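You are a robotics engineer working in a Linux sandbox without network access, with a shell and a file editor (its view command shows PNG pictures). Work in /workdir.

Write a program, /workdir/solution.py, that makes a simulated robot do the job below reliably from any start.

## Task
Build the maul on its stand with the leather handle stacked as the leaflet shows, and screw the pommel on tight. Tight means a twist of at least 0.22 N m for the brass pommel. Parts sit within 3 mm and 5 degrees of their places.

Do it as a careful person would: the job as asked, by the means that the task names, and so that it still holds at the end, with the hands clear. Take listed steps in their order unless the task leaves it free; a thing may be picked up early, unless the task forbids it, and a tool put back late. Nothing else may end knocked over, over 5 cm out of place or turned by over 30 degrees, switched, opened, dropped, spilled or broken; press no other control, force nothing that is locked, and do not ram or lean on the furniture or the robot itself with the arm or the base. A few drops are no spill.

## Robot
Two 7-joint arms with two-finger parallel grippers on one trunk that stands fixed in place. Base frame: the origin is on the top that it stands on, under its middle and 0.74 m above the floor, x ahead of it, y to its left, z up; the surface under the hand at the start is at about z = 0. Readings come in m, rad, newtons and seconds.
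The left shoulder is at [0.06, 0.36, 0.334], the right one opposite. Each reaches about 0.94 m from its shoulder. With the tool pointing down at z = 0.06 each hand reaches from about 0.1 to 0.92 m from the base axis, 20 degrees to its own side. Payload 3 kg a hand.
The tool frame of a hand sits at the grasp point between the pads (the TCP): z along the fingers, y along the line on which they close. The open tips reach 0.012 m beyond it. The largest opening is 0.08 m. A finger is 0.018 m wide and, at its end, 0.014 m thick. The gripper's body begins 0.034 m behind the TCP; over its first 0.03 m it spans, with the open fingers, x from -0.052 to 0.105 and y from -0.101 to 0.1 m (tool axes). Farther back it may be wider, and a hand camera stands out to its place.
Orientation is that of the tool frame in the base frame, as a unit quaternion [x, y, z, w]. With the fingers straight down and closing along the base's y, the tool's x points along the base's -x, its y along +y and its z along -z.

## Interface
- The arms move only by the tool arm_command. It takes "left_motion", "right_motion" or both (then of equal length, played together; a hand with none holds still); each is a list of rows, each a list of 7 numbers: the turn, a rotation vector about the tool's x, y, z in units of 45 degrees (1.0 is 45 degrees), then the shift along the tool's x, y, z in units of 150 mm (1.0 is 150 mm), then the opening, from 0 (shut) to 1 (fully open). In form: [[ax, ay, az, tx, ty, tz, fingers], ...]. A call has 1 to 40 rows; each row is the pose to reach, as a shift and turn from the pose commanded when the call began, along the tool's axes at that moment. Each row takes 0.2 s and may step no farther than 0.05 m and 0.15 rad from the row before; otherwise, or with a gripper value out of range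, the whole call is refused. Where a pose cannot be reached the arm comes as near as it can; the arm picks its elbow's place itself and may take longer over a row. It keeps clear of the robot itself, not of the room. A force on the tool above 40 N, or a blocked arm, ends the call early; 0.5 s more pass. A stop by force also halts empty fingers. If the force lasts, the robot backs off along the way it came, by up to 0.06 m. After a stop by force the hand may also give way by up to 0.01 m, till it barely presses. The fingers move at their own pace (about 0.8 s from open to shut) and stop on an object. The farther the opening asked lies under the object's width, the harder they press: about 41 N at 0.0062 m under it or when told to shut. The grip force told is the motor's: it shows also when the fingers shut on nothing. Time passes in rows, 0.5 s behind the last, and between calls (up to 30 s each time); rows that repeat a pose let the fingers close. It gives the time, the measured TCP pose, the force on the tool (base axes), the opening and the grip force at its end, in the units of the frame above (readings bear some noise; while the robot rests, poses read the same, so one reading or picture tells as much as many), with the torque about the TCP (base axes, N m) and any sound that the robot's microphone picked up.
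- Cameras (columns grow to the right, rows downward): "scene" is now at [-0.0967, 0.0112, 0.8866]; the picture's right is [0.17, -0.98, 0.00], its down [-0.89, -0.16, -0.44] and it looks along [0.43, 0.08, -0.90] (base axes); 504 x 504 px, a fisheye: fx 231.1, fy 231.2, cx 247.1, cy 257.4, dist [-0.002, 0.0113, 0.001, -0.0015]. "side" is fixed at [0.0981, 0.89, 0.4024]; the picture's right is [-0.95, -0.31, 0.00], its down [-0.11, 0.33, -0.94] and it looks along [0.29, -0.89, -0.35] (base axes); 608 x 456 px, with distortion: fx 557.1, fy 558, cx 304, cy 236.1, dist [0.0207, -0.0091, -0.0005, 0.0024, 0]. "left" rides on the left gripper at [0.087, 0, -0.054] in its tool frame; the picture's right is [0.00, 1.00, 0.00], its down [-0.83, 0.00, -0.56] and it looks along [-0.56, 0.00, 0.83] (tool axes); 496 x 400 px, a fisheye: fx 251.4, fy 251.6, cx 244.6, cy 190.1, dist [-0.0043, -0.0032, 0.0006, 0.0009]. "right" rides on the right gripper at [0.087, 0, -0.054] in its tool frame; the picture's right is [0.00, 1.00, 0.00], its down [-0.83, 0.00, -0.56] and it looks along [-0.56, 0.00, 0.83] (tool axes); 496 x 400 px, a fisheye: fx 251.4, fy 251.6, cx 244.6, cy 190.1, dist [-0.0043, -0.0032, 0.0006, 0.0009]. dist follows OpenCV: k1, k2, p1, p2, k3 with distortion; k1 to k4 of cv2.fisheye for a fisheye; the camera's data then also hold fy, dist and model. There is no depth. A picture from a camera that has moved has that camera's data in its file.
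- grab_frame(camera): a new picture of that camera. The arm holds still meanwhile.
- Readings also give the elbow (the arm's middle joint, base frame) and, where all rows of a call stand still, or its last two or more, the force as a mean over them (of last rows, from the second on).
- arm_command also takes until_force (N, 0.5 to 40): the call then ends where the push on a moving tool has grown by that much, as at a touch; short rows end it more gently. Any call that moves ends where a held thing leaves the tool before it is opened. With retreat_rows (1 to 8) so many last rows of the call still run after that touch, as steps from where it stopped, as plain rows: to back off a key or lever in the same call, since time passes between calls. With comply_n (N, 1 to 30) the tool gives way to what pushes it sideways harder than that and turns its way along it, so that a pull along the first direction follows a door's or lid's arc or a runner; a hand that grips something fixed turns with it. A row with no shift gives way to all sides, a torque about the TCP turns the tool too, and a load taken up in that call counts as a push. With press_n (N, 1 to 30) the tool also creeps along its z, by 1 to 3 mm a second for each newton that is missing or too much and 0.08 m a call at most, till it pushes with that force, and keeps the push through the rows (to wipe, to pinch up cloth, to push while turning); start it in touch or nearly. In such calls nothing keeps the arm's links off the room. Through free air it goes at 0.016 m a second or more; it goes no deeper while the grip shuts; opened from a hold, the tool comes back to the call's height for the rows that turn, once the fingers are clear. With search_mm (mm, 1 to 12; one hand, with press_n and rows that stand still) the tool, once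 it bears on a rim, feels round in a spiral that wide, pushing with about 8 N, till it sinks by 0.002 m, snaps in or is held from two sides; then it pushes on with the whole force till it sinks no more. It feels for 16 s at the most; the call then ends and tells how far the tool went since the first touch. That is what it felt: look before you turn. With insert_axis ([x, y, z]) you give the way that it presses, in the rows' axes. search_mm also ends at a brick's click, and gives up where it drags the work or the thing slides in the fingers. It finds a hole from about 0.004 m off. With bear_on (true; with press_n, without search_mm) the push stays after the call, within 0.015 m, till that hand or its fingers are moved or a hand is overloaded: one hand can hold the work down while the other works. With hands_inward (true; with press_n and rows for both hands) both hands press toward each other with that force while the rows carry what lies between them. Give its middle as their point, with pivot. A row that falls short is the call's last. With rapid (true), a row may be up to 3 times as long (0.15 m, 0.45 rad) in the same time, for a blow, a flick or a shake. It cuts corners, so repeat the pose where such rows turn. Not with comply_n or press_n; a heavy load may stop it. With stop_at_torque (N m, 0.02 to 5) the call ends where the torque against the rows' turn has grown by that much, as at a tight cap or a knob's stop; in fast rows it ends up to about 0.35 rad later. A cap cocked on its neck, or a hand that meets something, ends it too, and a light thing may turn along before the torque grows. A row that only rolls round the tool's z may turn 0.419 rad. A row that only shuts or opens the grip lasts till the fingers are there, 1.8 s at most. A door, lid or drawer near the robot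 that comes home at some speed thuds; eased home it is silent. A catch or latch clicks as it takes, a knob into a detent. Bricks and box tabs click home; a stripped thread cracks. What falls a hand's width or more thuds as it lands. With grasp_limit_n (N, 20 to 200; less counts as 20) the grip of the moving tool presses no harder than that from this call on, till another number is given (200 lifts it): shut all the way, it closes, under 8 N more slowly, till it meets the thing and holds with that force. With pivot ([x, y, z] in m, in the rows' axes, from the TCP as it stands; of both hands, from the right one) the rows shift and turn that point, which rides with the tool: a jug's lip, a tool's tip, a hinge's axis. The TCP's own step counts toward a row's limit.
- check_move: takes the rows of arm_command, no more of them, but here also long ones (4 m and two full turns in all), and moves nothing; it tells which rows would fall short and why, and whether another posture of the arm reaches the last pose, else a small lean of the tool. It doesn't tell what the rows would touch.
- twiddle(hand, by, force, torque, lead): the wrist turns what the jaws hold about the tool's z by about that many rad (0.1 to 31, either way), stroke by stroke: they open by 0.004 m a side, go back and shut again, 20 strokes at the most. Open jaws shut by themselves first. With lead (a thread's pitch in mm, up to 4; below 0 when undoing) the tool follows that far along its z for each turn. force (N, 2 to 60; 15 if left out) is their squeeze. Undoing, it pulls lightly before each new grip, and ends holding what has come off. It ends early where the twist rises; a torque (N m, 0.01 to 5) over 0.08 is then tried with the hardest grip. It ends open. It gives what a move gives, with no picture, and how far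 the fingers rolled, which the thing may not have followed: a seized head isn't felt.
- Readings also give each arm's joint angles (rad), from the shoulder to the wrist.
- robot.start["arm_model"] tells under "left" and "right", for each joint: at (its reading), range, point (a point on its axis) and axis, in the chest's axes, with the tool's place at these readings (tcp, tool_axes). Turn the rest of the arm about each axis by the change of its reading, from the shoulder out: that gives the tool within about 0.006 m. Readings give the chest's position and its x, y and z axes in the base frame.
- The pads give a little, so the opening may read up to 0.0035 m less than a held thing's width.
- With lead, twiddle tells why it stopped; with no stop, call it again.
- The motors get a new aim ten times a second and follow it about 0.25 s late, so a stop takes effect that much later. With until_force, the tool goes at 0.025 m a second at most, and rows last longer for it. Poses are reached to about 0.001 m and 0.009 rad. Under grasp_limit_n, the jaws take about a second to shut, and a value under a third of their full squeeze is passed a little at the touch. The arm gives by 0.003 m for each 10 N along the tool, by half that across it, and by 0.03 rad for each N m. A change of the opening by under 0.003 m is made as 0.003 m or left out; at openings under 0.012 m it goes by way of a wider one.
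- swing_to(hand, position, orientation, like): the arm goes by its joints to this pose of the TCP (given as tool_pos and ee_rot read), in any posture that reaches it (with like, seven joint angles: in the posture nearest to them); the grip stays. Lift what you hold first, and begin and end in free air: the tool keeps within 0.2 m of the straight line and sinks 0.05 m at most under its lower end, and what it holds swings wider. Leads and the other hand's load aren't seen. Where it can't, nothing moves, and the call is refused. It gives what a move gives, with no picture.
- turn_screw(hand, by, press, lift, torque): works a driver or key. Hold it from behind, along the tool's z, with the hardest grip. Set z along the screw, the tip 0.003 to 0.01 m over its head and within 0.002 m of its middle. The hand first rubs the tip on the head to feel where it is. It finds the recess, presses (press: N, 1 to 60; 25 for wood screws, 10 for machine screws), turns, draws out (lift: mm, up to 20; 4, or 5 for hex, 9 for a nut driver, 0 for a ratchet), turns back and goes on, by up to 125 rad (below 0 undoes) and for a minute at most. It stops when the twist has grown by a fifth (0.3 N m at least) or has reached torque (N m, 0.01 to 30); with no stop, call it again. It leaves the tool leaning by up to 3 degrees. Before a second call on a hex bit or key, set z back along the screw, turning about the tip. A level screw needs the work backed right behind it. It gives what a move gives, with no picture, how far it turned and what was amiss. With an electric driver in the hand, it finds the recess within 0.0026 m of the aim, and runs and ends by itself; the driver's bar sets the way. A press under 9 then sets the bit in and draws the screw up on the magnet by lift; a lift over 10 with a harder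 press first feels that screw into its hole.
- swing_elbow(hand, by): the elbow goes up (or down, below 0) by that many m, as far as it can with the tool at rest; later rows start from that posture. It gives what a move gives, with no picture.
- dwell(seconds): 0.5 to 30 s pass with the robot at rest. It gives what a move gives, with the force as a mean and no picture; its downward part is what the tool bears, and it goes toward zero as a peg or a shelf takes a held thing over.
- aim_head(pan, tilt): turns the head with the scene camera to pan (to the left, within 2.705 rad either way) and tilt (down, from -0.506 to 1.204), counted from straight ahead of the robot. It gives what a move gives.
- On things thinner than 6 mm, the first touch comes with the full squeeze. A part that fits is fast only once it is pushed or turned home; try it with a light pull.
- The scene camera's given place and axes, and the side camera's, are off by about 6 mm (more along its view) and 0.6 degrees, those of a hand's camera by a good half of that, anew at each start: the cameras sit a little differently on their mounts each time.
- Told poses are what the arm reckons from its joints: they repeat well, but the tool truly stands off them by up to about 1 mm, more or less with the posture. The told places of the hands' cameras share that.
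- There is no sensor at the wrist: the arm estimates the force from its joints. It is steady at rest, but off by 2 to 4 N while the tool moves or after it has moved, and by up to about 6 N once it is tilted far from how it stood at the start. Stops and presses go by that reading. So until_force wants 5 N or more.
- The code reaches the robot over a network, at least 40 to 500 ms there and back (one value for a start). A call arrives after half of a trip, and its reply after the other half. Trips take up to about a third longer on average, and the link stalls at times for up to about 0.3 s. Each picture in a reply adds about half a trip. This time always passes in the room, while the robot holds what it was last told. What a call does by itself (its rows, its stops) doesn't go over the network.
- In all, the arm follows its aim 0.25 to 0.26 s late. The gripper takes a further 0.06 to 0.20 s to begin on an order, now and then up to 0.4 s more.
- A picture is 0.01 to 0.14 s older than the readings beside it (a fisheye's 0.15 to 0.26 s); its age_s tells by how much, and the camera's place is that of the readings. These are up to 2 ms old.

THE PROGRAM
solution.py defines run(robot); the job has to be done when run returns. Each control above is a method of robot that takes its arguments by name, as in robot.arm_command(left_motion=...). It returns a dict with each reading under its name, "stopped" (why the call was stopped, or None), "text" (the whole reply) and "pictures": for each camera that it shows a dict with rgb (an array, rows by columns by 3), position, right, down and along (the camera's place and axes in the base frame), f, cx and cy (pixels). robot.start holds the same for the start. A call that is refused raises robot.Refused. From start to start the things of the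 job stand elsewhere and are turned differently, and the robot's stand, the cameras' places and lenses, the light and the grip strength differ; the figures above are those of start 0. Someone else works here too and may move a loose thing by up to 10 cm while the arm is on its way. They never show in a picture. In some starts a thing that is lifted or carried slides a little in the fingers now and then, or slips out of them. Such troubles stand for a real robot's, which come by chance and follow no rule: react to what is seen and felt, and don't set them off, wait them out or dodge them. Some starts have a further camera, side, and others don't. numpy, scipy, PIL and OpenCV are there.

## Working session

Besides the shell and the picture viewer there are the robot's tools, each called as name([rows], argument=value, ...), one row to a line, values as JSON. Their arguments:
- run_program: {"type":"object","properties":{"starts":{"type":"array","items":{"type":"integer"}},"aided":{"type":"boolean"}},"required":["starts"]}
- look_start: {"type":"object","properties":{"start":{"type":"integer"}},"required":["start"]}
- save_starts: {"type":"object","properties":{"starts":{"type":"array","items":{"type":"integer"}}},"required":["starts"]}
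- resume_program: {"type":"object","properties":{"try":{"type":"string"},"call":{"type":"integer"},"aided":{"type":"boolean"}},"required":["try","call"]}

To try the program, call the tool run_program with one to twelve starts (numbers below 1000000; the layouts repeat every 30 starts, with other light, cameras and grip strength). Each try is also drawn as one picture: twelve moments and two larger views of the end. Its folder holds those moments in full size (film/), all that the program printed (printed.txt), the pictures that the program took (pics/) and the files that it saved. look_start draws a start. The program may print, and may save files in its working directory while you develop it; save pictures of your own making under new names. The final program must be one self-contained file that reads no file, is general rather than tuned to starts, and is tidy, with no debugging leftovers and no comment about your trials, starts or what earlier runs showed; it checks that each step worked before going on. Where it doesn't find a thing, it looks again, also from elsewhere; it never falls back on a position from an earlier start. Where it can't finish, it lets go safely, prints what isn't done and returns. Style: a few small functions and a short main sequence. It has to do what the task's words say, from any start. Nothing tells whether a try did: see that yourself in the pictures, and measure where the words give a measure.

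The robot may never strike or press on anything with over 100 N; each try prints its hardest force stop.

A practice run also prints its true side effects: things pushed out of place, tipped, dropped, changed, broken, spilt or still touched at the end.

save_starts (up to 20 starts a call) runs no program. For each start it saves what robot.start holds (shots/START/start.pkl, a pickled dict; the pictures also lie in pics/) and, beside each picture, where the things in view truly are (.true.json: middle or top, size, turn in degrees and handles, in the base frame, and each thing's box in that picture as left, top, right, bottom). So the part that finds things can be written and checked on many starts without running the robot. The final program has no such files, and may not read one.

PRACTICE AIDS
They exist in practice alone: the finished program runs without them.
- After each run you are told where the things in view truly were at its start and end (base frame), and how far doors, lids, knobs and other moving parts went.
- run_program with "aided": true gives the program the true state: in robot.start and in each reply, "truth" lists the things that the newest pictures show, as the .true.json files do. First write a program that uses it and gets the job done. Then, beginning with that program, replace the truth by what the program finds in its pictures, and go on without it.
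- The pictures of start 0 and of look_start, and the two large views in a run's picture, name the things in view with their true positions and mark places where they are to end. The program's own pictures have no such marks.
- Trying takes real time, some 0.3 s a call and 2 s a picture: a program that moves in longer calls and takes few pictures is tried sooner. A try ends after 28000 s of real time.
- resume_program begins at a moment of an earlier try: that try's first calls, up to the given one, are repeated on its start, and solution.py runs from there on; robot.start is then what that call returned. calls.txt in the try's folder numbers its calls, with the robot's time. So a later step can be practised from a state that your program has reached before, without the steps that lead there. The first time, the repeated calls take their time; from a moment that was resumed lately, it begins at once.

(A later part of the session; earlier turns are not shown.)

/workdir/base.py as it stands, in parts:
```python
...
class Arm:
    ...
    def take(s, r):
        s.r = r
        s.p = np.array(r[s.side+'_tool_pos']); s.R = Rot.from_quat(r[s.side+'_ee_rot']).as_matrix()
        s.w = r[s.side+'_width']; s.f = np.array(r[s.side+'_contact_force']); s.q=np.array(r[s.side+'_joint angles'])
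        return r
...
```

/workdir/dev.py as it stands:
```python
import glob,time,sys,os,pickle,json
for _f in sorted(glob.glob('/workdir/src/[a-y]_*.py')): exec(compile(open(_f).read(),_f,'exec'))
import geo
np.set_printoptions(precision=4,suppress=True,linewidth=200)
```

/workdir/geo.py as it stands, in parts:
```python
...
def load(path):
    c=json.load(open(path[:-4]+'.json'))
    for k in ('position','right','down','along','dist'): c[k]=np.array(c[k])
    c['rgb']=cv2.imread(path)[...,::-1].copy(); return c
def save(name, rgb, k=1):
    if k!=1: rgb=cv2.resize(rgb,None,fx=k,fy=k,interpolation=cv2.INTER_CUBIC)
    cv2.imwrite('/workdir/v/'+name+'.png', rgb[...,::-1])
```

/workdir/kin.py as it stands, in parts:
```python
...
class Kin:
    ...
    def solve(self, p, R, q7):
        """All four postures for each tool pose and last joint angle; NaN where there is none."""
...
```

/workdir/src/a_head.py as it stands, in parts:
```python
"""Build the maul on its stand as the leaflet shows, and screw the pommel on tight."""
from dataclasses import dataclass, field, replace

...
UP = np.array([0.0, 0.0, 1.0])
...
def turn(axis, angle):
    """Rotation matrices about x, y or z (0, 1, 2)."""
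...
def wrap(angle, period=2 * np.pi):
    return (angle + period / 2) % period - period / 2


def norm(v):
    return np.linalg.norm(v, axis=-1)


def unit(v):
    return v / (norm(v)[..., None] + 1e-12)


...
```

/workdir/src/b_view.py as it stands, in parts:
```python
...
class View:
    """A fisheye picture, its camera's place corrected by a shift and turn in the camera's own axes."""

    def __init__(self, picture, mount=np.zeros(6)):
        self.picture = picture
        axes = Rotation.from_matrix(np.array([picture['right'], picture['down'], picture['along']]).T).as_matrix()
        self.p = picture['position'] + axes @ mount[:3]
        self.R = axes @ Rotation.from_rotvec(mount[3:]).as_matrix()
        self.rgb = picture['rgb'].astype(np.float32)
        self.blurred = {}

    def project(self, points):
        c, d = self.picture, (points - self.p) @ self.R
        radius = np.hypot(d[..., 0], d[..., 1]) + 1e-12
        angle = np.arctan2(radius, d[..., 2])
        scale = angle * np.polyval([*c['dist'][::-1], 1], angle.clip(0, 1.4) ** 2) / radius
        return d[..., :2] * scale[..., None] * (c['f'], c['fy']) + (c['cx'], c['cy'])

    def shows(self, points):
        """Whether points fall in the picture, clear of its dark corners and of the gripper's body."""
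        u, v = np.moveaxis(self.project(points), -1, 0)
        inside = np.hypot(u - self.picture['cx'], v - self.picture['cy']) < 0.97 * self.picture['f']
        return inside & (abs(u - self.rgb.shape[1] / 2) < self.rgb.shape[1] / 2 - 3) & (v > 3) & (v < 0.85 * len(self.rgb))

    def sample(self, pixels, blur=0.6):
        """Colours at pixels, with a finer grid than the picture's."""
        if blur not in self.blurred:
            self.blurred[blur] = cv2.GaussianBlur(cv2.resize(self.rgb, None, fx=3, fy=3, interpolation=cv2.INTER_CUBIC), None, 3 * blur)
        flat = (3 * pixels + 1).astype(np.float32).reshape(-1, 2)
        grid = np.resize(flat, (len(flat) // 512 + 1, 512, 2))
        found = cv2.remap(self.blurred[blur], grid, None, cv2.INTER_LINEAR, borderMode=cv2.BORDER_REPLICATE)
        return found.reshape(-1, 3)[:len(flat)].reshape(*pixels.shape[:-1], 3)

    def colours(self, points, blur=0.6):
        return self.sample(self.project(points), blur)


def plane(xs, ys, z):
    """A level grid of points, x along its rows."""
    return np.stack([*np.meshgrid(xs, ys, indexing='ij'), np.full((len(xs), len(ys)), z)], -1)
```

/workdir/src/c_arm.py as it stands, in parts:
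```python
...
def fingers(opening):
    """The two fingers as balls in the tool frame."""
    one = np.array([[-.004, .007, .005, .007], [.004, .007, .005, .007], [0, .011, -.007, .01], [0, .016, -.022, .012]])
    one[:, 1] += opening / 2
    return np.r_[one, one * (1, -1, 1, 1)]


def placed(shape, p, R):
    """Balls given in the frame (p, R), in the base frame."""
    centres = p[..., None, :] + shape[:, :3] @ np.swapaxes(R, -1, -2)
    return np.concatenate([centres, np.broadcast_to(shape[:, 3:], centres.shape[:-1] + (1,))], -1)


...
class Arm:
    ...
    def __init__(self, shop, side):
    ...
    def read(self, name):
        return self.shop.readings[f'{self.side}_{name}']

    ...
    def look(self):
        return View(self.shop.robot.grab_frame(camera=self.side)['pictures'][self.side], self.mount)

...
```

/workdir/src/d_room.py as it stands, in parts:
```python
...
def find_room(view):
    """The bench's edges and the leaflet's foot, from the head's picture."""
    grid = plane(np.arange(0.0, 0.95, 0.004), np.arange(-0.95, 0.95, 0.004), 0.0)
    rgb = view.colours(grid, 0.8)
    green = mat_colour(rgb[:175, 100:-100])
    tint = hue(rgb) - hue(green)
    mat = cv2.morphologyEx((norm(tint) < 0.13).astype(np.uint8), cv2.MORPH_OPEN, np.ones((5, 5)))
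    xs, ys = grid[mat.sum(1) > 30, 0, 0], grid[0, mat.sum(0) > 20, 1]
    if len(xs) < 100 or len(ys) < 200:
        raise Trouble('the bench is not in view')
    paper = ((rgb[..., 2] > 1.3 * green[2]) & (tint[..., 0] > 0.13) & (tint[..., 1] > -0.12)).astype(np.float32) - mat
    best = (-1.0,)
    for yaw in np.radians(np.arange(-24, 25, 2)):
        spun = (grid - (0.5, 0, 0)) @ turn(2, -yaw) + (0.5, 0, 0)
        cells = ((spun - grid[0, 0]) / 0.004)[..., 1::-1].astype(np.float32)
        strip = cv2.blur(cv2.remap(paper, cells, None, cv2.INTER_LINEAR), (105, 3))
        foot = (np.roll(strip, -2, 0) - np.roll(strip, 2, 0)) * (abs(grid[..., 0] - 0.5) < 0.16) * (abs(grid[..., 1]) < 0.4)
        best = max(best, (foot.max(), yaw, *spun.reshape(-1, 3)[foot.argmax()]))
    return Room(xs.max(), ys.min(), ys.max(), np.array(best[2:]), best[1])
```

```bash
cd /workdir
cat > src/e_fit.py <<'E'


# ---------------------------------------------------------------- fitting shapes to pictures

def circle(angles):
    return np.stack([np.cos(angles), np.sin(angles), 0 * angles], -1)


def outline(shape, eye):
    """Points and directions of the edges that an eye sees on prisms (radius, bottom, top, sides) along z."""
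    points, along = [], []
    for radius, bottom, top, sides in shape:
        count = 48 if radius > 0.01 else 24
        angles = (np.arange(count) + 0.5) * 2 * np.pi / count
        facing = angles - wrap(angles, 2 * np.pi / sides) if sides else angles
        rim = circle(angles) * (radius / np.cos(angles - facing))[:, None]
        front = ((eye - rim) * circle(facing)).sum(-1) > 0
        for z, open_to_view in {bottom: eye[2] < bottom, top: eye[2] > top}.items():
            seen = front & (top > bottom) | open_to_view
            points.append(rim[seen] + z * UP)
            along.append(circle(facing[seen] + np.pi / 2))
        if not sides and norm(eye[:2]) > radius:
            grazing = np.arctan2(eye[1], eye[0]) + np.array([-1, 1]) * np.arccos(radius / norm(eye[:2]))
            heights = np.arange(bottom + 0.002, top - 0.001, 0.004)
            points.append((radius * circle(grazing) + heights[:, None, None] * UP).reshape(-1, 3))
            along.append(np.tile(UP, (2 * len(heights), 1)))
    points, along = np.concatenate(points), np.concatenate(along)
    ray, seen = eye - points, np.ones(len(points), bool)
    nearest = -(points[:, :2] * ray[:, :2]).sum(-1) / (norm(ray[:, :2]) ** 2 + 1e-12)
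    for radius, bottom, top, _ in shape:
        enter, leave = np.sort(([[bottom], [top]] - points[:, 2]) / (ray[:, 2] + 1e-12), 0).clip(0, 1)
        passing = points[:, :2] + nearest.clip(enter, leave)[:, None] * ray[:, :2]
        seen &= (leave - enter < 1e-4) | (norm(passing) > radius - 3e-4)
    return points[seen], along[seen]


def contour(view, shape, p, R):
    """The shape's visible edge points in its own frame, and the edges' normals in the picture."""
    points, along = outline(shape, R.T @ (view.p - p))
    seen = view.shows(p + points @ R.T)
    points, along = points[seen], along[seen]
    tangent = unit(view.project(p + (points + 1e-4 * along) @ R.T) - view.project(p + points @ R.T))
    return points, tangent[:, ::-1] * (1, -1)


def contrast(view, pixels, normals):
    """How strongly the colour changes across an edge, from 0 toward 1."""
    a, b = view.sample(pixels + 0.8 * normals), view.sample(pixels - 0.8 * normals)
    step = norm(a - b) / np.sqrt(norm(a + b) + 60)
    return step / (step + 1.2)


def matches(view, shape, p, R, reach):
    """For each edge point: its normal, where the picture's edge lies along that, and how much it counts."""
    points, normals = contour(view, shape, p, R)
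    pixels, offsets = view.project(p + points @ R.T), np.linspace(-reach, reach, 21)
    strength = contrast(view, pixels[:, None] + offsets[:, None] * normals[:, None], normals[:, None])
    before, middle, after = strength[:, :-2], strength[:, 1:-1], strength[:, 2:]
    merit = middle * (middle > before) * (middle >= after) * (1 - 0.5 * (offsets[1:-1] / reach) ** 2)
    best = np.arange(len(points)), merit.argmax(1)
    between = 0.5 * (after - before)[best] / (2 * middle - after - before)[best].clip(1e-6)
    offset = offsets[1:-1][best[1]] + between.clip(-0.5, 0.5) * reach / 10
    return points, normals, (pixels * normals).sum(-1) + offset, merit[best]


def misses(view, found, p, R):
    points, normals, targets, _ = found
    return (view.project(p + points @ R.T) * normals).sum(-1) - targets


def adjust(model, shape, spread, reaches=(4, 3, 2, 1.5, 1.5)):
    """Numbers x, each about as large as its spread, that lay the shape on the edges; model(x) gives views, p and R."""
    x = np.zeros(len(spread))
    for reach in reaches:
        views, p, R = model(x * spread)
        found = [matches(view, shape, p, R, reach) for view in views]
        merit = np.concatenate([f[3] for f in found])

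        def errors(x):
            views, p, R = model(x * spread)
            return np.concatenate([misses(view, f, p, R) for view, f in zip(views, found)])
        error, dx = errors(x), np.zeros(len(x))
        slope = np.array([errors(x + 0.01 * e) - error if s else 0 * error for e, s in zip(np.eye(len(x)), spread)]) * 100
        for _ in range(6):
            weight = merit / (1 + ((error + dx @ slope) / (0.3 * reach)) ** 2) * 2 / reach
            dx = -np.linalg.solve((slope * weight) @ slope.T + np.eye(len(x)), slope @ (weight * error) + x)
        x = x + dx
    return x * spread


def moved(p, R, x):
    """A pose shifted and turned along the base's axes."""
    return p + x[:3], Rotation.from_rotvec(x[3:6]).as_matrix() @ R


def support(views, shape, p, R, shifts=np.zeros((1, 3))):
    """Mean contrast along the shape's edges, for each shift of it."""
    total, count = np.zeros(len(shifts)), 5
    for view in views:
        points, normals = contour(view, shape, p, R)
        total += contrast(view, view.project(p + points @ R.T + shifts[:, None]), normals).sum(-1)
        count += len(points)
    return total / count
E
python - <<'E'
s=open('/workdir/src/b_view.py').read()
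s=s.replace('''    def __init__(self, picture, mount=np.zeros(6)):
        self.picture = picture
''','''    def __init__(self, picture, screens=np.zeros((0, 4))):
        self.picture, self.screens, self.p = picture, screens, np.array(picture['position'])
        self.R = Rotation.from_matrix(np.array([picture['right'], picture['down'], picture['along']]).T).as_matrix()
        self.fine = cv2.GaussianBlur(cv2.resize(picture['rgb'], None, fx=3, fy=3, interpolation=cv2.INTER_CUBIC), None, 1.8)

    def mounted(self, mount):
        """The same picture, its camera shifted and turned in the camera's own axes."""
        view = copy(self)
        view.p, view.R = self.p + self.R @ mount[:3], self.R @ Rotation.from_rotvec(mount[3:]).as_matrix()
        return view
#CUT
''')
a=s.index('#CUT'); b=s.index('    def project'); s=s[:a]+'\n'+s[b:]
s=s.replace('''"""A fisheye picture, its camera's place corrected by a shift and turn in the camera's own axes."""''','''"""A fisheye picture, with the balls (x, y, z, radius) that hide parts of the scene in it."""''')
a=s.index('    def shows'); b=s.index('def plane')
s=s[:a]+'''    def shows(self, points):
        """Whether points fall in the picture, clear of its dark corners, of the gripper's body and of the screens."""
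        (u, v), (height, width, _) = np.moveaxis(self.project(points), -1, 0), self.picture['rgb'].shape
        seen = np.hypot(u - self.picture['cx'], v - self.picture['cy']) < 0.97 * self.picture['f']
        seen &= (abs(u - width / 2) < width / 2 - 3) & (v > 3) & (v < 0.85 * height)
        rays, ranges = unit(points - self.p), norm(points - self.p)
        for *centre, radius in self.screens:
            depth = rays @ (centre - self.p)
            seen &= (depth > ranges) | (norm(centre - self.p) ** 2 - depth ** 2 > radius ** 2)
        return seen

    def sample(self, pixels):
        """Colours at pixels."""
        flat = (3 * pixels + 1).astype(np.float32).reshape(-1, 2)
        grid = np.zeros((len(flat) // 512 + 1, 512, 2), np.float32)
        grid.reshape(-1, 2)[:len(flat)] = flat
        found = cv2.remap(self.fine, grid, None, cv2.INTER_LINEAR, borderMode=cv2.BORDER_REPLICATE)
        return found.reshape(-1, 3)[:len(flat)].reshape(*pixels.shape[:-1], 3).astype(np.float32)

    def colours(self, points):
        return self.sample(self.project(points))


'''+s[b:]
s=s.replace("cv2.resize(picture['rgb'],","cv2.resize(picture['rgb'].astype(np.float32),").replace(".astype(np.float32)\n\n    def colours","\n\n    def colours")
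open('/workdir/src/b_view.py','w').write(s)
s=open('/workdir/src/a_head.py').read().replace("from dataclasses","from copy import copy\nfrom dataclasses"); open('/workdir/src/a_head.py','w').write(s)
s=open('/workdir/src/d_room.py').read().replace("view.colours(grid, 0.8)","view.colours(grid)"); open('/workdir/src/d_room.py','w').write(s)
s=open('/workdir/src/c_arm.py').read().replace("['pictures'][self.side], self.mount)","['pictures'][self.side]).mounted(self.mount)"); open('/workdir/src/c_arm.py','w').write(s)
E
cat > data.py <<'E'
from dev import *
def recs(run): 
    out=[]
    for f in sorted(glob.glob(f'/workdir/runs/{run}/rec/*.pkl')):
        d=pickle.load(open(f,'rb')); d['k']=int(f[-7:-4]); out.append(d)
    return out
def toolpose(d): return np.array(d['read'][d['side']+'_tool_pos']),Rotation.from_quat(d['read'][d['side']+'_ee_rot']).as_matrix()
def view(d,mount=np.zeros(6)):
    p,R=toolpose(d); return View(d['pic'],placed(fingers(d['read'][d['side']+'_width']),p,R)).mounted(mount)
def things(s): return json.load(open(sorted(glob.glob(f'/workdir/shots/{s%30}/pics/*scene*.true.json'))[0]))['things']
RUNS=[os.path.basename(r) for r in sorted(glob.glob('/workdir/runs/01[01]_*'))]
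def num(run): return int(run.split('start')[1])
def crop(v,shape,p,R,size=60,k=5,label=''):
    pts,n=contour(v,shape,p,R); uv=v.project(p+pts@R.T); 
    if len(uv): c=(uv.min(0)+uv.max(0))/2; size=max(np.ptp(uv,axis=0).max()*0.65,20)
    else: c=v.project(p); size=40
    k=150/size; M=np.array([[-k,0,150+k*c[0]],[0,-k,150+k*c[1]]])
    im=cv2.warpAffine(v.picture['rgb'],M,(300,300),flags=cv2.INTER_CUBIC)
    for u in uv: cv2.circle(im,tuple(((M@[*u,1])*16).astype(int).tolist()),14,(255,0,255),-1,cv2.LINE_AA,4)
    for i,l in enumerate(label.split('\n')): cv2.putText(im,l,(3,13+14*i),0,0.42,(255,255,0),1)
    return im
def sheet(ims,cols=6,name='m'):
    ims=list(ims)
    while len(ims)%cols: ims.append(ims[0]*0)
    geo.save(name,np.vstack([np.hstack(ims[i:i+cols]) for i in range(0,len(ims),cols)]))
E
cat > t.py <<'E'
from data import *
STAND=[(0.055,0,0.018,4),(0.037,0.018,0.025,0),(0.023,0.025,0.025,6)]
ims=[]
for run in RUNS[:3]:
    st=[t for t in things(num(run)) if 'stand' in t['name']][0]
    D=[d for d in recs(run)][6:14]
    for d in D[:6]: ims.append(crop(view(d),STAND,np.r_[st['centre'][:2],0],turn(2,np.radians(st['yaw']))))
sheet(ims)
E
python t.py
```

```text
(no output)
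```

View /workdir/v/m.png

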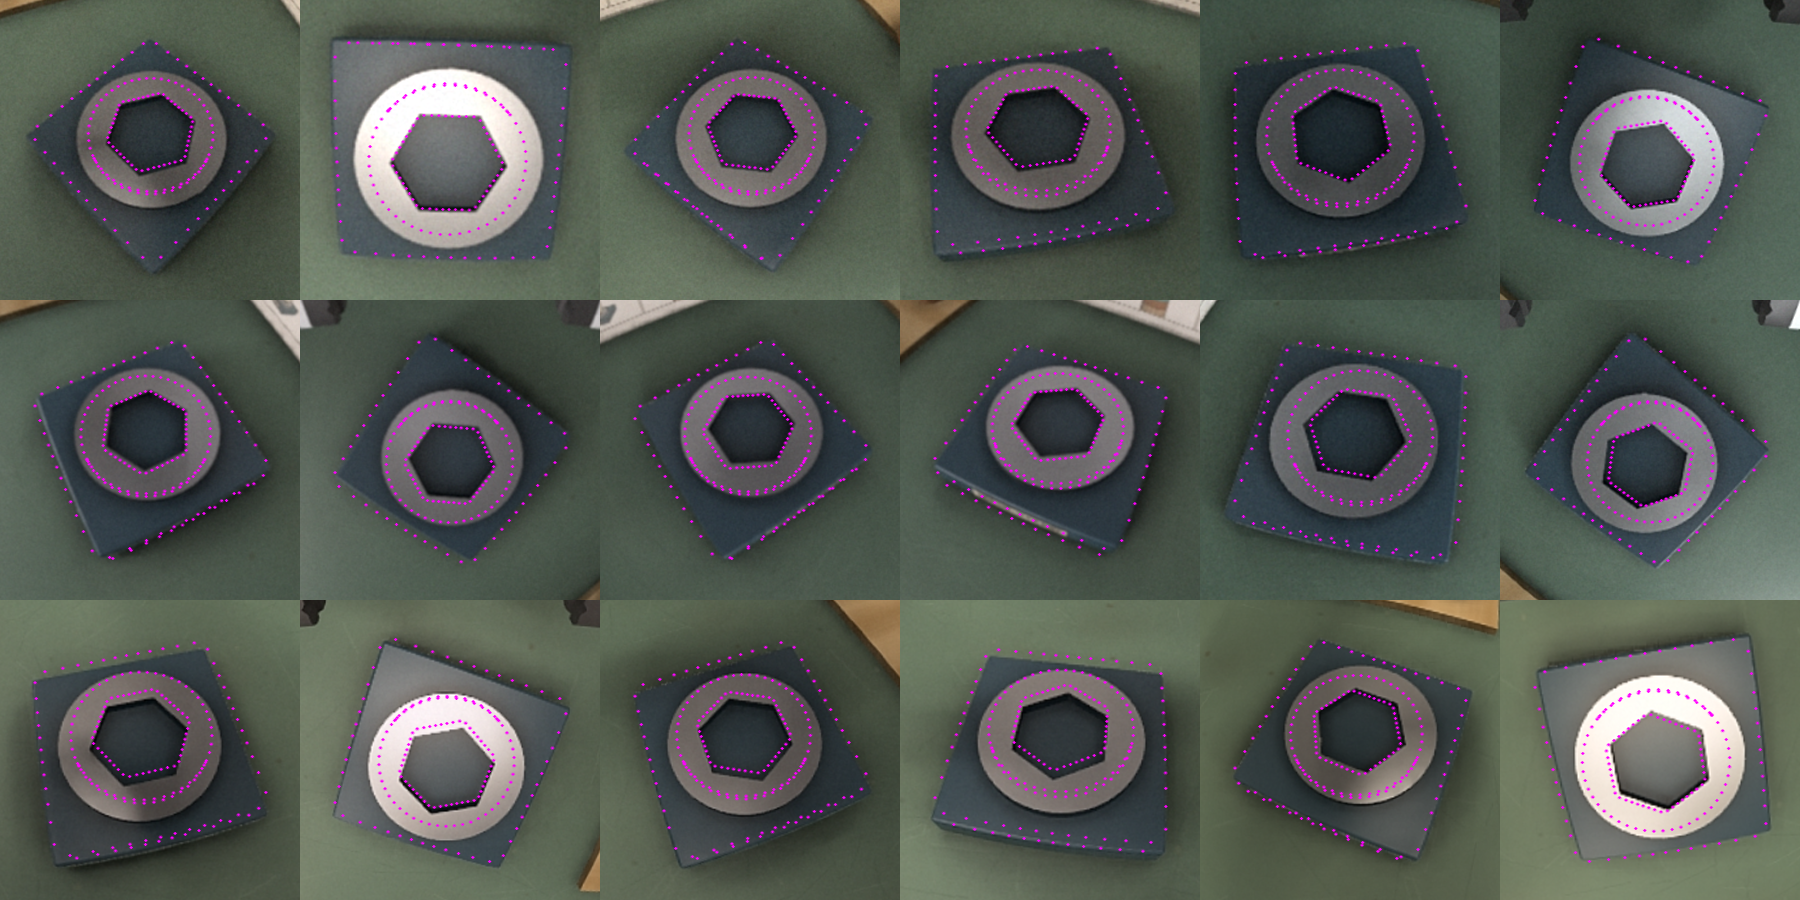

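```bash
cd /workdir && cat > t.py <<'E'
from data import *
def standviews(run,side):
    st=[t for t in things(num(run)) if 'stand' in t['name']][0]; c=np.r_[st['centre'][:2],0.025]
    return [d for d in recs(run) if d['side']==side and d['tag'].endswith('look_at') and abs(norm(np.array(d['pic']['position'])-c)-0.18)<0.01],st
def calib(V,st,r=0.0435,ap=0.024,z=0.025):
    S=[(r,z,z,0),(ap,z,z,6)]; p0,R0=np.r_[st['centre'][:2],0],turn(2,np.radians(st['yaw']))
    model=lambda x:([v.mounted(x[6:]) for v in V],*moved(p0,R0,x))
    x=adjust(model,S,np.array([.004,.004,.001,0,0,.05]+[.003]*3+[.006]*3),(9,7,5,3,2,1.5,1.5))
    Vs,p,R=model(x); out=[]
    for sh in S:
        e=[];w=[]
        for v in Vs:
            f=matches(v,[sh],p,R,1.5); m=misses(v,f,p,R); pts=f[0]; 
            rad=unit(pts*[1,1,0]); scale=((v.project(p+(pts+1e-3*rad)@R.T)-v.project(p+pts@R.T))*f[1]).sum(-1)
            e+=list(-m/scale); w+=list(m)
        out+=[np.median(e),np.median(np.abs(w))]
    return x,np.array(out)
if __name__=='__main__':
  M={}
  for run in RUNS:
    for side in('right','left'):
        D,st=standviews(run,side); t=time.time(); V=[view(d) for d in D]; x,o=calib(V,st); M[run,side]=x[6:]
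        print(run,side[0],len(V),'stand',(x[:3]*1e3).round(1),np.degrees(x[5]).round(1),'mount',(x[6:9]*1e3).round(1),np.degrees(x[9:]).round(2),'dr,mad',o.round(2),'%.1fs'%(time.time()-t))
  pickle.dump(M,open('mounts.pkl','wb'))
E
cp t.py cal.py; python t.py
```

```text
010_start0 r 4 stand [ 0.8 -0.2 -1.3] -5.7 mount [-0.4  0.1  5.8] [-0.04  0.05 -0.18] dr,mad [0.01 0.13 0.13 1.07] 0.2s
010_start0 l 4 stand [0.2 0.2 0.4] -4.6 mount [-0.   1.3 -4.6] [-0.23  0.09 -0.08] dr,mad [ 0.05  0.13 -0.19  0.86] 0.2s
010_start16 r 4 stand [-0.5 -0.7 -1.4] 7.2 mount [ 0.8 -1.7 -6.9] [-0.05  0.12  0.07] dr,mad [0.02 0.16 0.96 1.27] 0.1s
010_start16 l 4 stand [-0.3  0.2 -0.3] 4.9 mount [-3.4  0.8 -0.9] [-0.11 -0.05  0.11] dr,mad [ 0.02  0.15 -0.12  0.84] 0.1s
010_start3 r 4 stand [-0.7 -0.8 -1.3] 4.7 mount [-0.7  3.2 -1.2] [-0.07 -0.01  0.12] dr,mad [ 0.02  0.1  -0.19  0.8 ] 0.1s
010_start3 l 4 stand [ 0.6 -0.  -0.2] -0.4 mount [ 2.6 -0.1 -2.8] [0.1  0.14 0.16] dr,mad [ 0.16  0.35 -0.54  0.8 ] 0.1s
011_start10 r 4 stand [-0.5  1.5 -0.5] -6.8 mount [-0.9  4.8 -6.2] [-0.07 -0.02  0.01] dr,mad [-0.02  0.17  0.37  1.16] 0.1s
011_start10 l 4 stand [ 0.9  0.3 -0.2] 5.3 mount [ 3.8  0.1 -0.7] [-0.18  0.09  0.1 ] dr,mad [-0.01  0.1  -0.1   0.87] 0.1s
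011_start14 r 4 stand [ 0.3  0.4 -0.9] -5.6 mount [-0.2  3.6 -4.1] [-0.12  0.04 -0.05] dr,mad [0.02 0.17 0.05 0.93] 0.1s
011_start14 l 4 stand [ 0.9 -1.4 -0. ] -5.8 mount [ 1.5  3.8 -3.1] [-0.23  0.17 -0.13] dr,mad [0.05 0.16 0.72 1.27] 0.1s
011_start17 r 4 stand [-0.5  1.3  0.2] -7.1 mount [-2.3  1.2 -4.1] [-0.11 -0.03 -0.2 ] dr,mad [0.01 0.16 0.9  1.27] 0.1s
011_start17 l 4 stand [-0.4 -0.7 -0. ] -6.3 mount [-2.5  1.1 -3.8] [-0.33 -0.03 -0.09] dr,mad [-0.    0.12  0.23  1.04] 0.1s
011_start19 r 3 stand [-0.   0.3 -0.3] 5.9 mount [ 0.5 -0.1 -3.5] [-0.03  0.08  0.13] dr,mad [0.03 0.14 0.91 1.27] 0.1s
011_start19 l 3 stand [-0.3 -0.3 -0.5] 6.0 mount [  0.3   0.2 -11.8] [-0.04 -0.05  0.06] dr,mad [-0.01  0.09 -0.03  1.04] 0.1s
011_start21 r 4 stand [ 0.7 -0.  -1. ] 6.5 mount [ 1.7  2.7 -8.4] [-0.06  0.1   0.02] dr,mad [0.01 0.15 0.25 1.11] 0.1s
011_start21 l 4 stand [-0.6  0.   0.1] 5.1 mount [ 2.4  0.6 -6.2] [-0.18  0.15  0.17] dr,mad [-0.01  0.11 -0.26  0.84] 0.1s
011_start23 r 4 stand [ 0.2 -0.1 -0.7] 6.1 mount [ 2.6  1.7 -7.8] [-0.08  0.12  0.11] dr,mad [0.01 0.07 0.2  1.05] 0.1s
011_start23 l 4 stand [-0.8  0.9 -0.4] 5.4 mount [  2.7   0.3 -10.1] [-0.25  0.09  0.04] dr,mad [0.02 0.12 0.06 1.22] 0.1s
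011_start24 r 4 stand [-0.9 -0.2 -1.8] 5.5 mount [ 0.6  1.7 -4. ] [-0.05 -0.01  0.12] dr,mad [ 0.02  0.18 -0.03  0.94] 0.1s
011_start24 l 4 stand [1.4 0.  0.5] 3.8 mount [1.7 2.5 0.5] [-0.2   0.07  0.15] dr,mad [ 0.17  0.29 -0.24  1.17] 0.1s
011_start25 r 4 stand [-0.4  0.  -0.8] 4.8 mount [ 1.5  1.4 -3.5] [0.01 0.02 0.09] dr,mad [ 0.02  0.14 -0.13  0.85] 0.1s
011_start25 l 4 stand [-1.   1.8  0. ] 6.0 mount [ 1.4 -1.4 -6.3] [-0.23  0.06  0.09] dr,mad [0.01 0.13 0.24 1.25] 0.1s
011_start26 r 4 stand [-0.3  0.  -1.5] 6.4 mount [-3.6 -0.4 -5.3] [ 0.03 -0.22  0.17] dr,mad [0.01 0.18 0.49 1.27] 0.1s
011_start26 l 4 stand [-0.1 -0.2 -0.4] -6.7 mount [-3.7  2.6 -5. ] [-0.1  -0.05 -0.06] dr,mad [-0.01  0.12  0.45  1.14] 0.1s
011_start5 r 4 stand [-2.   0.6 -1.4] 5.3 mount [ 1.   1.4 -9.1] [-0.18  0.04  0.09] dr,mad [0.02 0.13 0.1  0.78] 0.1s
011_start5 l 4 stand [-0.4  0.5  0.3] 5.7 mount [2.6 3.2 1.1] [-0.13  0.02  0.21] dr,mad [0.01 0.21 0.05 1.  ] 0.1s
011_start6 r 4 stand [-0.5  0.5 -0.9] -4.8 mount [ 3.2  1.3 -9.8] [-0.17  0.13 -0.15] dr,mad [ 0.03  0.12 -0.27  0.81] 0.1s
011_start6 l 4 stand [-0.1 -0.4  0.3] -4.5 mount [ 0.3 -0.3 -3.4] [-0.06  0.16 -0.09] dr,mad [ 0.04  0.15 -0.19  0.85] 0.1s
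011_start8 r 3 stand [-1.3  0.2 -1.3] 3.5 mount [-2.3  0.1 -6.4] [-0.1  -0.06  0.05] dr,mad [ 0.12  0.17 -0.39  0.86] 0.1s
011_start8 l 3 stand [-0.2 -0.3 -1. ] 4.4 mount [ -1.7   2.7 -10. ] [-0.19 -0.01  0.13] dr,mad [ 0.01  0.09 -0.25  0.77] 0.1s
```

```bash
cd /workdir && cat > t.py <<'E'
from cal import *
DD=[(standviews(run,side)) for run in RUNS for side in('right','left')]
VV=[[view(d) for d in D] for D,st in DD[:16]]
for r in (0.0415,0.042,0.0425):
  for ap in (0.0215,0.022,0.0225,0.023):
    res=[calib(V,st,r,ap) for V,(D,st) in zip(VV,DD)]
    X=np.array([a for a,b in res]); O=np.array([b for a,b in res])
    print(r,ap,'z %.1f'%(X[:,2].mean()*1e3),'yaw sd %.1f'%np.degrees(X[:,5]).std(),'mount',(X[:,6:9].mean(0)*1e3).round(1),(X[:,6:9].std(0)*1e3).round(1),np.degrees(X[:,9:].mean(0)).round(2),np.degrees(X[:,9:].std(0)).round(2),np.median(O,0).round(2))
E
python t.py
```

```text
0.0415 0.0215 z -0.2 yaw sd 1.0 mount [0.2 0.1 4.7] [1.7 1.6 3.6] [-0.06  0.05  0.  ] [0.09 0.09 0.09] [-0.1   0.17  0.47  0.61]
0.0415 0.022 z -0.4 yaw sd 0.3 mount [0.2 0.2 4.4] [1.8 1.6 3.8] [-0.05  0.06  0.01] [0.11 0.08 0.08] [0.01 0.15 0.02 0.18]
0.0415 0.0225 z -0.3 yaw sd 0.9 mount [0.2 0.2 3.8] [1.8 1.6 3.6] [-0.08  0.05  0.  ] [0.09 0.08 0.07] [ 0.13  0.21 -0.42  0.55]
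0.0415 0.023 z -0.3 yaw sd 6.1 mount [0.2 0.2 4.2] [1.8 1.6 3.6] [-0.07  0.04  0.01] [0.11 0.07 0.12] [0.02 0.15 0.24 1.01]
0.042 0.0215 z -0.2 yaw sd 3.3 mount [0.2 0.3 2.5] [1.8 1.7 3.6] [-0.11  0.05  0.01] [0.08 0.09 0.07] [-0.06  0.15  0.47  0.82]
0.042 0.022 z -0.4 yaw sd 0.4 mount [0.2 0.5 2.6] [1.8 1.7 3.7] [-0.05  0.05  0.01] [0.11 0.09 0.09] [-0.09  0.17  0.24  0.3 ]
0.042 0.0225 z -0.4 yaw sd 0.3 mount [0.2 0.5 2. ] [1.8 1.7 3.8] [-0.07  0.05  0.02] [0.09 0.08 0.07] [ 0.1   0.19 -0.17  0.23]
0.042 0.023 z -0.4 yaw sd 3.7 mount [0.2 0.4 2. ] [1.8 1.6 3.6] [-0.09  0.05  0.01] [0.1  0.08 0.09] [ 0.09  0.17 -0.33  0.82]
0.0425 0.0215 z -0.3 yaw sd 5.3 mount [0.2 0.6 0.4] [1.8 1.7 3.7] [-0.11  0.05  0.01] [0.1  0.09 0.08] [-0.03  0.15  0.38  0.87]
0.0425 0.022 z -0.3 yaw sd 1.1 mount [0.2 0.7 0.6] [1.8 1.7 3.7] [-0.08  0.05  0.  ] [0.08 0.09 0.08] [-0.11  0.18  0.49  0.62]
0.0425 0.0225 z -0.4 yaw sd 0.3 mount [0.2 0.8 0.3] [1.9 1.7 3.8] [-0.06  0.06  0.01] [0.11 0.08 0.08] [-0.01  0.15  0.04  0.17]
0.0425 0.023 z -0.4 yaw sd 0.7 mount [ 0.2  0.8 -0.3] [1.9 1.7 3.7] [-0.09  0.05  0.  ] [0.08 0.08 0.07] [ 0.14  0.21 -0.4   0.49]
```

```bash
cd /workdir && sed -i 's/r=0.0435,ap=0.024/r=0.0425,ap=0.0225/' cal.py && cat > t.py <<'E'
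from cal import *
ims=[];M={}
ys=np.arange(0.07,-0.07,-0.0002); zs=np.arange(-0.03,0.02,0.0002)
G=np.stack([np.full((len(zs),len(ys)),0.009),*np.meshgrid(ys,zs)],-1)
for run in RUNS:
    for side in('right','left'):
        D,st=standviews(run,side); x,o=calib([view(d) for d in D],st); M[run,side]=x[6:]
        d=D[0]; p,R=toolpose(d); ims.append(view(d,x[6:]).colours(p+G@R.T).clip(0,255).astype(np.uint8))
pickle.dump(M,open('mounts.pkl','wb'))
mean=np.mean(ims,0).astype(np.uint8); 
def grid(im):
    im=im.copy()
    for y in np.arange(-0.06,0.061,0.01): im[::5,int(round((0.07-y)/0.0002))]=(255,255,0)
    for z in np.arange(-0.02,0.02,0.01): im[int(round((z+0.03)/0.0002)),::5]=(255,255,0)
    return im
sheet([grid(i) for i in [mean]+ims[:7]],2)
E
python t.py
```

```text
(no output)
```

View /workdir/v/m.png

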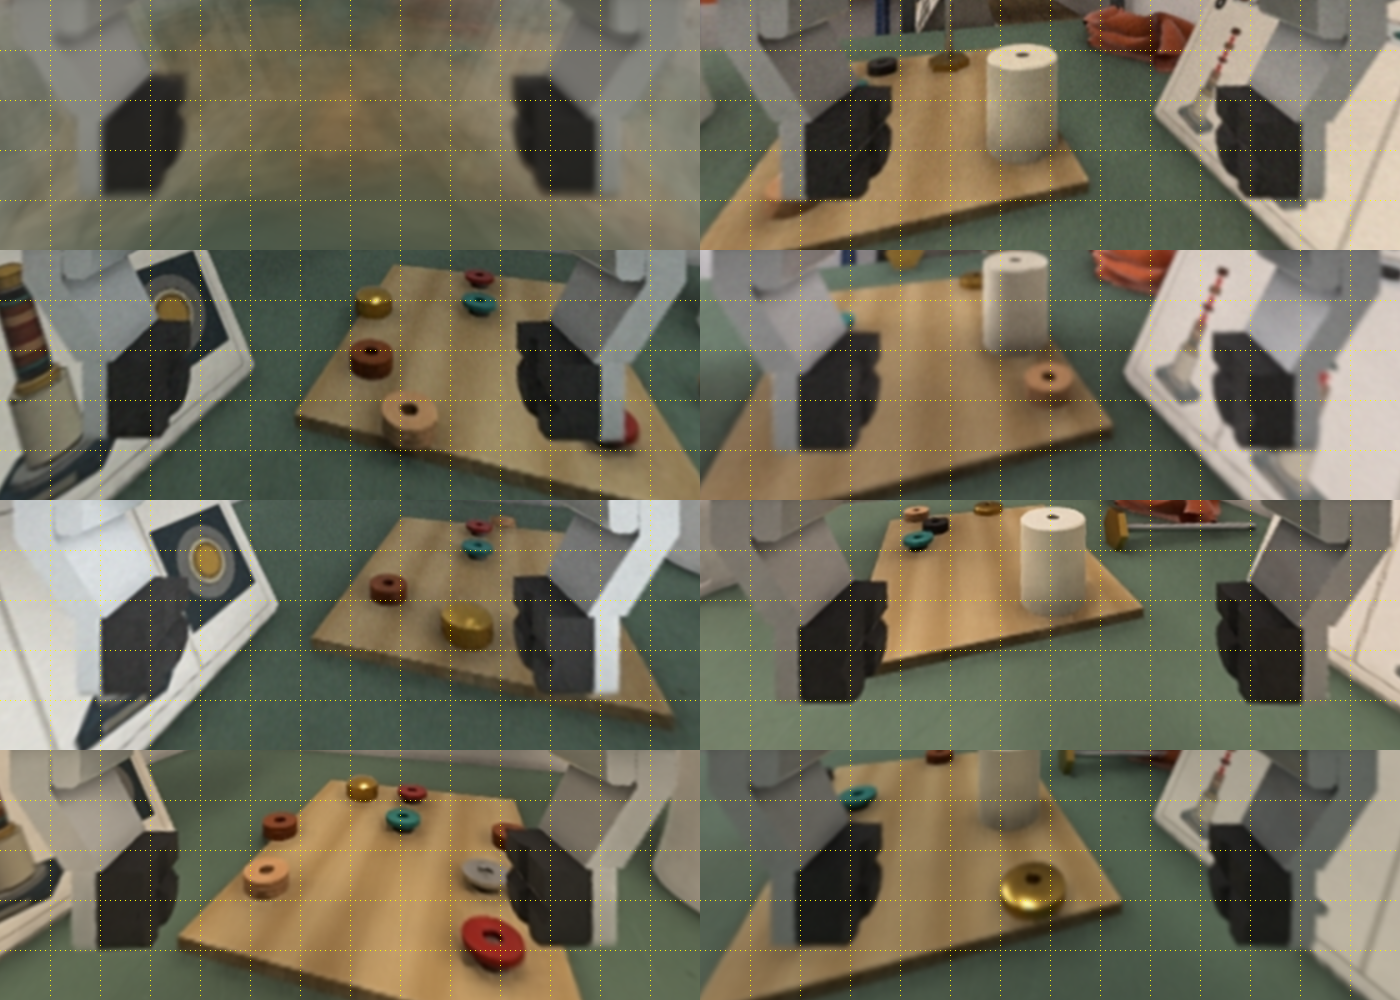

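```bash
cd /workdir && cat > t.py <<'E'
from cal import *
def fing(d,m):
    p,R=toolpose(d); v=view(d,m); out=[]
    for s in (1,-1):
        t=np.arange(-0.003,0.003,0.00005)
        G=np.stack([np.full((20,len(t)),0.009),*np.meshgrid(s*(0.0492+t),np.linspace(-0.003,0.005,20))],-1)
        g=np.gradient(v.colours(p+G@R.T).mean((0,2))); out.append(s*t[cv2.GaussianBlur(g[None],(0,0),4)[0].argmax()])
        G=np.stack([np.full((len(t),20),0.009),*np.meshgrid(s*np.linspace(0.042,0.047,20),0.008+t)],-1)
        g=np.gradient(v.colours(p+G@R.T).mean((1,2))); out.append(t[cv2.GaussianBlur(g[None],(0,0),4)[0].argmax()])
    return np.array([out[0]+out[2],out[0]-out[2],out[1]+out[3]])*500
for mode in (0,1,2):
  F=[];X=[];M={}
  for run in RUNS:
    for side in('right','left'):
        D,st=standviews(run,side); V=[view(d) for d in D]
        if mode==2: V=V[:2]
        if mode: V+=[view(d) for d in recs(run)[:6] if d['side']==side]
        x,o=calib(V,st); X.append(x); M[run,side]=x[6:]
        F.append(np.median([fing(d,x[6:]) for d in D],0))
  F=np.array(F);X=np.array(X)
  if mode==1: pickle.dump(M,open('mounts.pkl','wb'))
  print(mode,'finger y,scale,z',F[::2].mean(0).round(2),F[1::2].mean(0).round(2),F[::2].std(0).round(2),F[1::2].std(0).round(2),'stand',(X[:,:3].std(0)*1e3).round(2),np.degrees(X[:,9:].std(0)).round(2))
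E
python t.py
```

```text
0 finger y,scale,z [0.38 0.34 1.34] [0.11 0.34 0.48] [0.53 0.32 0.66] [0.49 0.29 0.39] stand [0.7  0.66 0.68] [0.1  0.09 0.08]
1 finger y,scale,z [0.56 0.18 1.28] [-0.03  0.35  0.5 ] [0.55 0.34 0.6 ] [0.64 0.3  0.44] stand [0.69 0.65 0.66] [0.22 0.28 0.23]
2 finger y,scale,z [-0.48  0.45  0.96] [0.38 0.38 0.49] [0.81 0.41 0.63] [0.68 0.51 0.72] stand [0.91 0.99 0.63] [0.19 0.26 0.21]
```

```bash
cd /workdir
cat > t.py <<'E'
from cal import *
SH={'head':[(0.027,0,0.0695,0),(0.0055,0.07,0.07,0)],'bolster':[(0.021,0,0.006,0),(0.0055,0.011,0.011,0)],'disc':[(0.0165,0,0.012,0),(0.0055,0.012,0.012,0)],
'spacer':[(0.0165,0,0.005,0),(0.0055,0.005,0.005,0)],'washer':[(0.0165,0,0.003,0),(0.0055,0.003,0.003,0)],'pommel':[(0.018,0,0.016,0)],
'rod':[(0.022,0,0.009,6),(0.005,0.009,0.207,0)]}
M=pickle.load(open('mounts.pkl','rb'))
ims=[]
def one(d,name,p,R=np.eye(3),spread=(.002,.002,.002,0.02,0.02,0),m=None):
    v=view(d,M['010_start0',d['side']]); S=SH[name]
    x=adjust(lambda x:([v],*moved(p,R,x)),S,np.array(spread),(6,4,3,2,1.5)); ims.append(crop(v,S,*moved(p,R,x),label='%s %s\n%s'%(name,(x[:3]*1e3).round(1),np.degrees(x[3:]).round(0))))
A={d['k']:d for d in recs('013_start0')}; B={d['k']:d for d in recs('015_start0')}
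def held(d,name,dz,p0=None):
    p,R=toolpose(d); one(d,name,p-dz*UP)
one(A[20],'head',np.array([0.396,0.223,0.009])); held(A[25],'head',0.062)
one(A[37],'bolster',np.array([0.42,0.302,0.009])); held(A[42],'bolster',0.0156);held(A[46],'bolster',0.0156)
one(A[52],'disc',np.array([0.273,0.414,0.009])); held(A[57],'disc',0.017)
one(A[6],'rod',np.array([0.348,0.41,0.009]),turn(2,np.radians(13)))
for k in (201,203,205,208): one(B[k],'pommel',np.array([0.430,-0.288,0.009]))
held(B[213],'pommel',0.0138)
one(B[184],'washer',np.array([0.26,-0.25,0.017])); held(B[189],'washer',0.009)
ks=[k for k in B if B[k]['tag'].endswith('pick')]
for k,(n,dz) in zip(ks[1:14:2],(('spacer',0.0087),('disc',0.016),('disc',0.017),('spacer',0.009),('disc',0.016),('spacer',0.009),('disc',0.016))): held(B[k],n,dz)
one(B[ks[2]],'disc',np.array([0.407,-0.202,0.009]));one(B[ks[4]],'disc',np.array([0.25,0.209,0.009]))
sheet(ims)
E
python t.py
```

```text
(no output)
```

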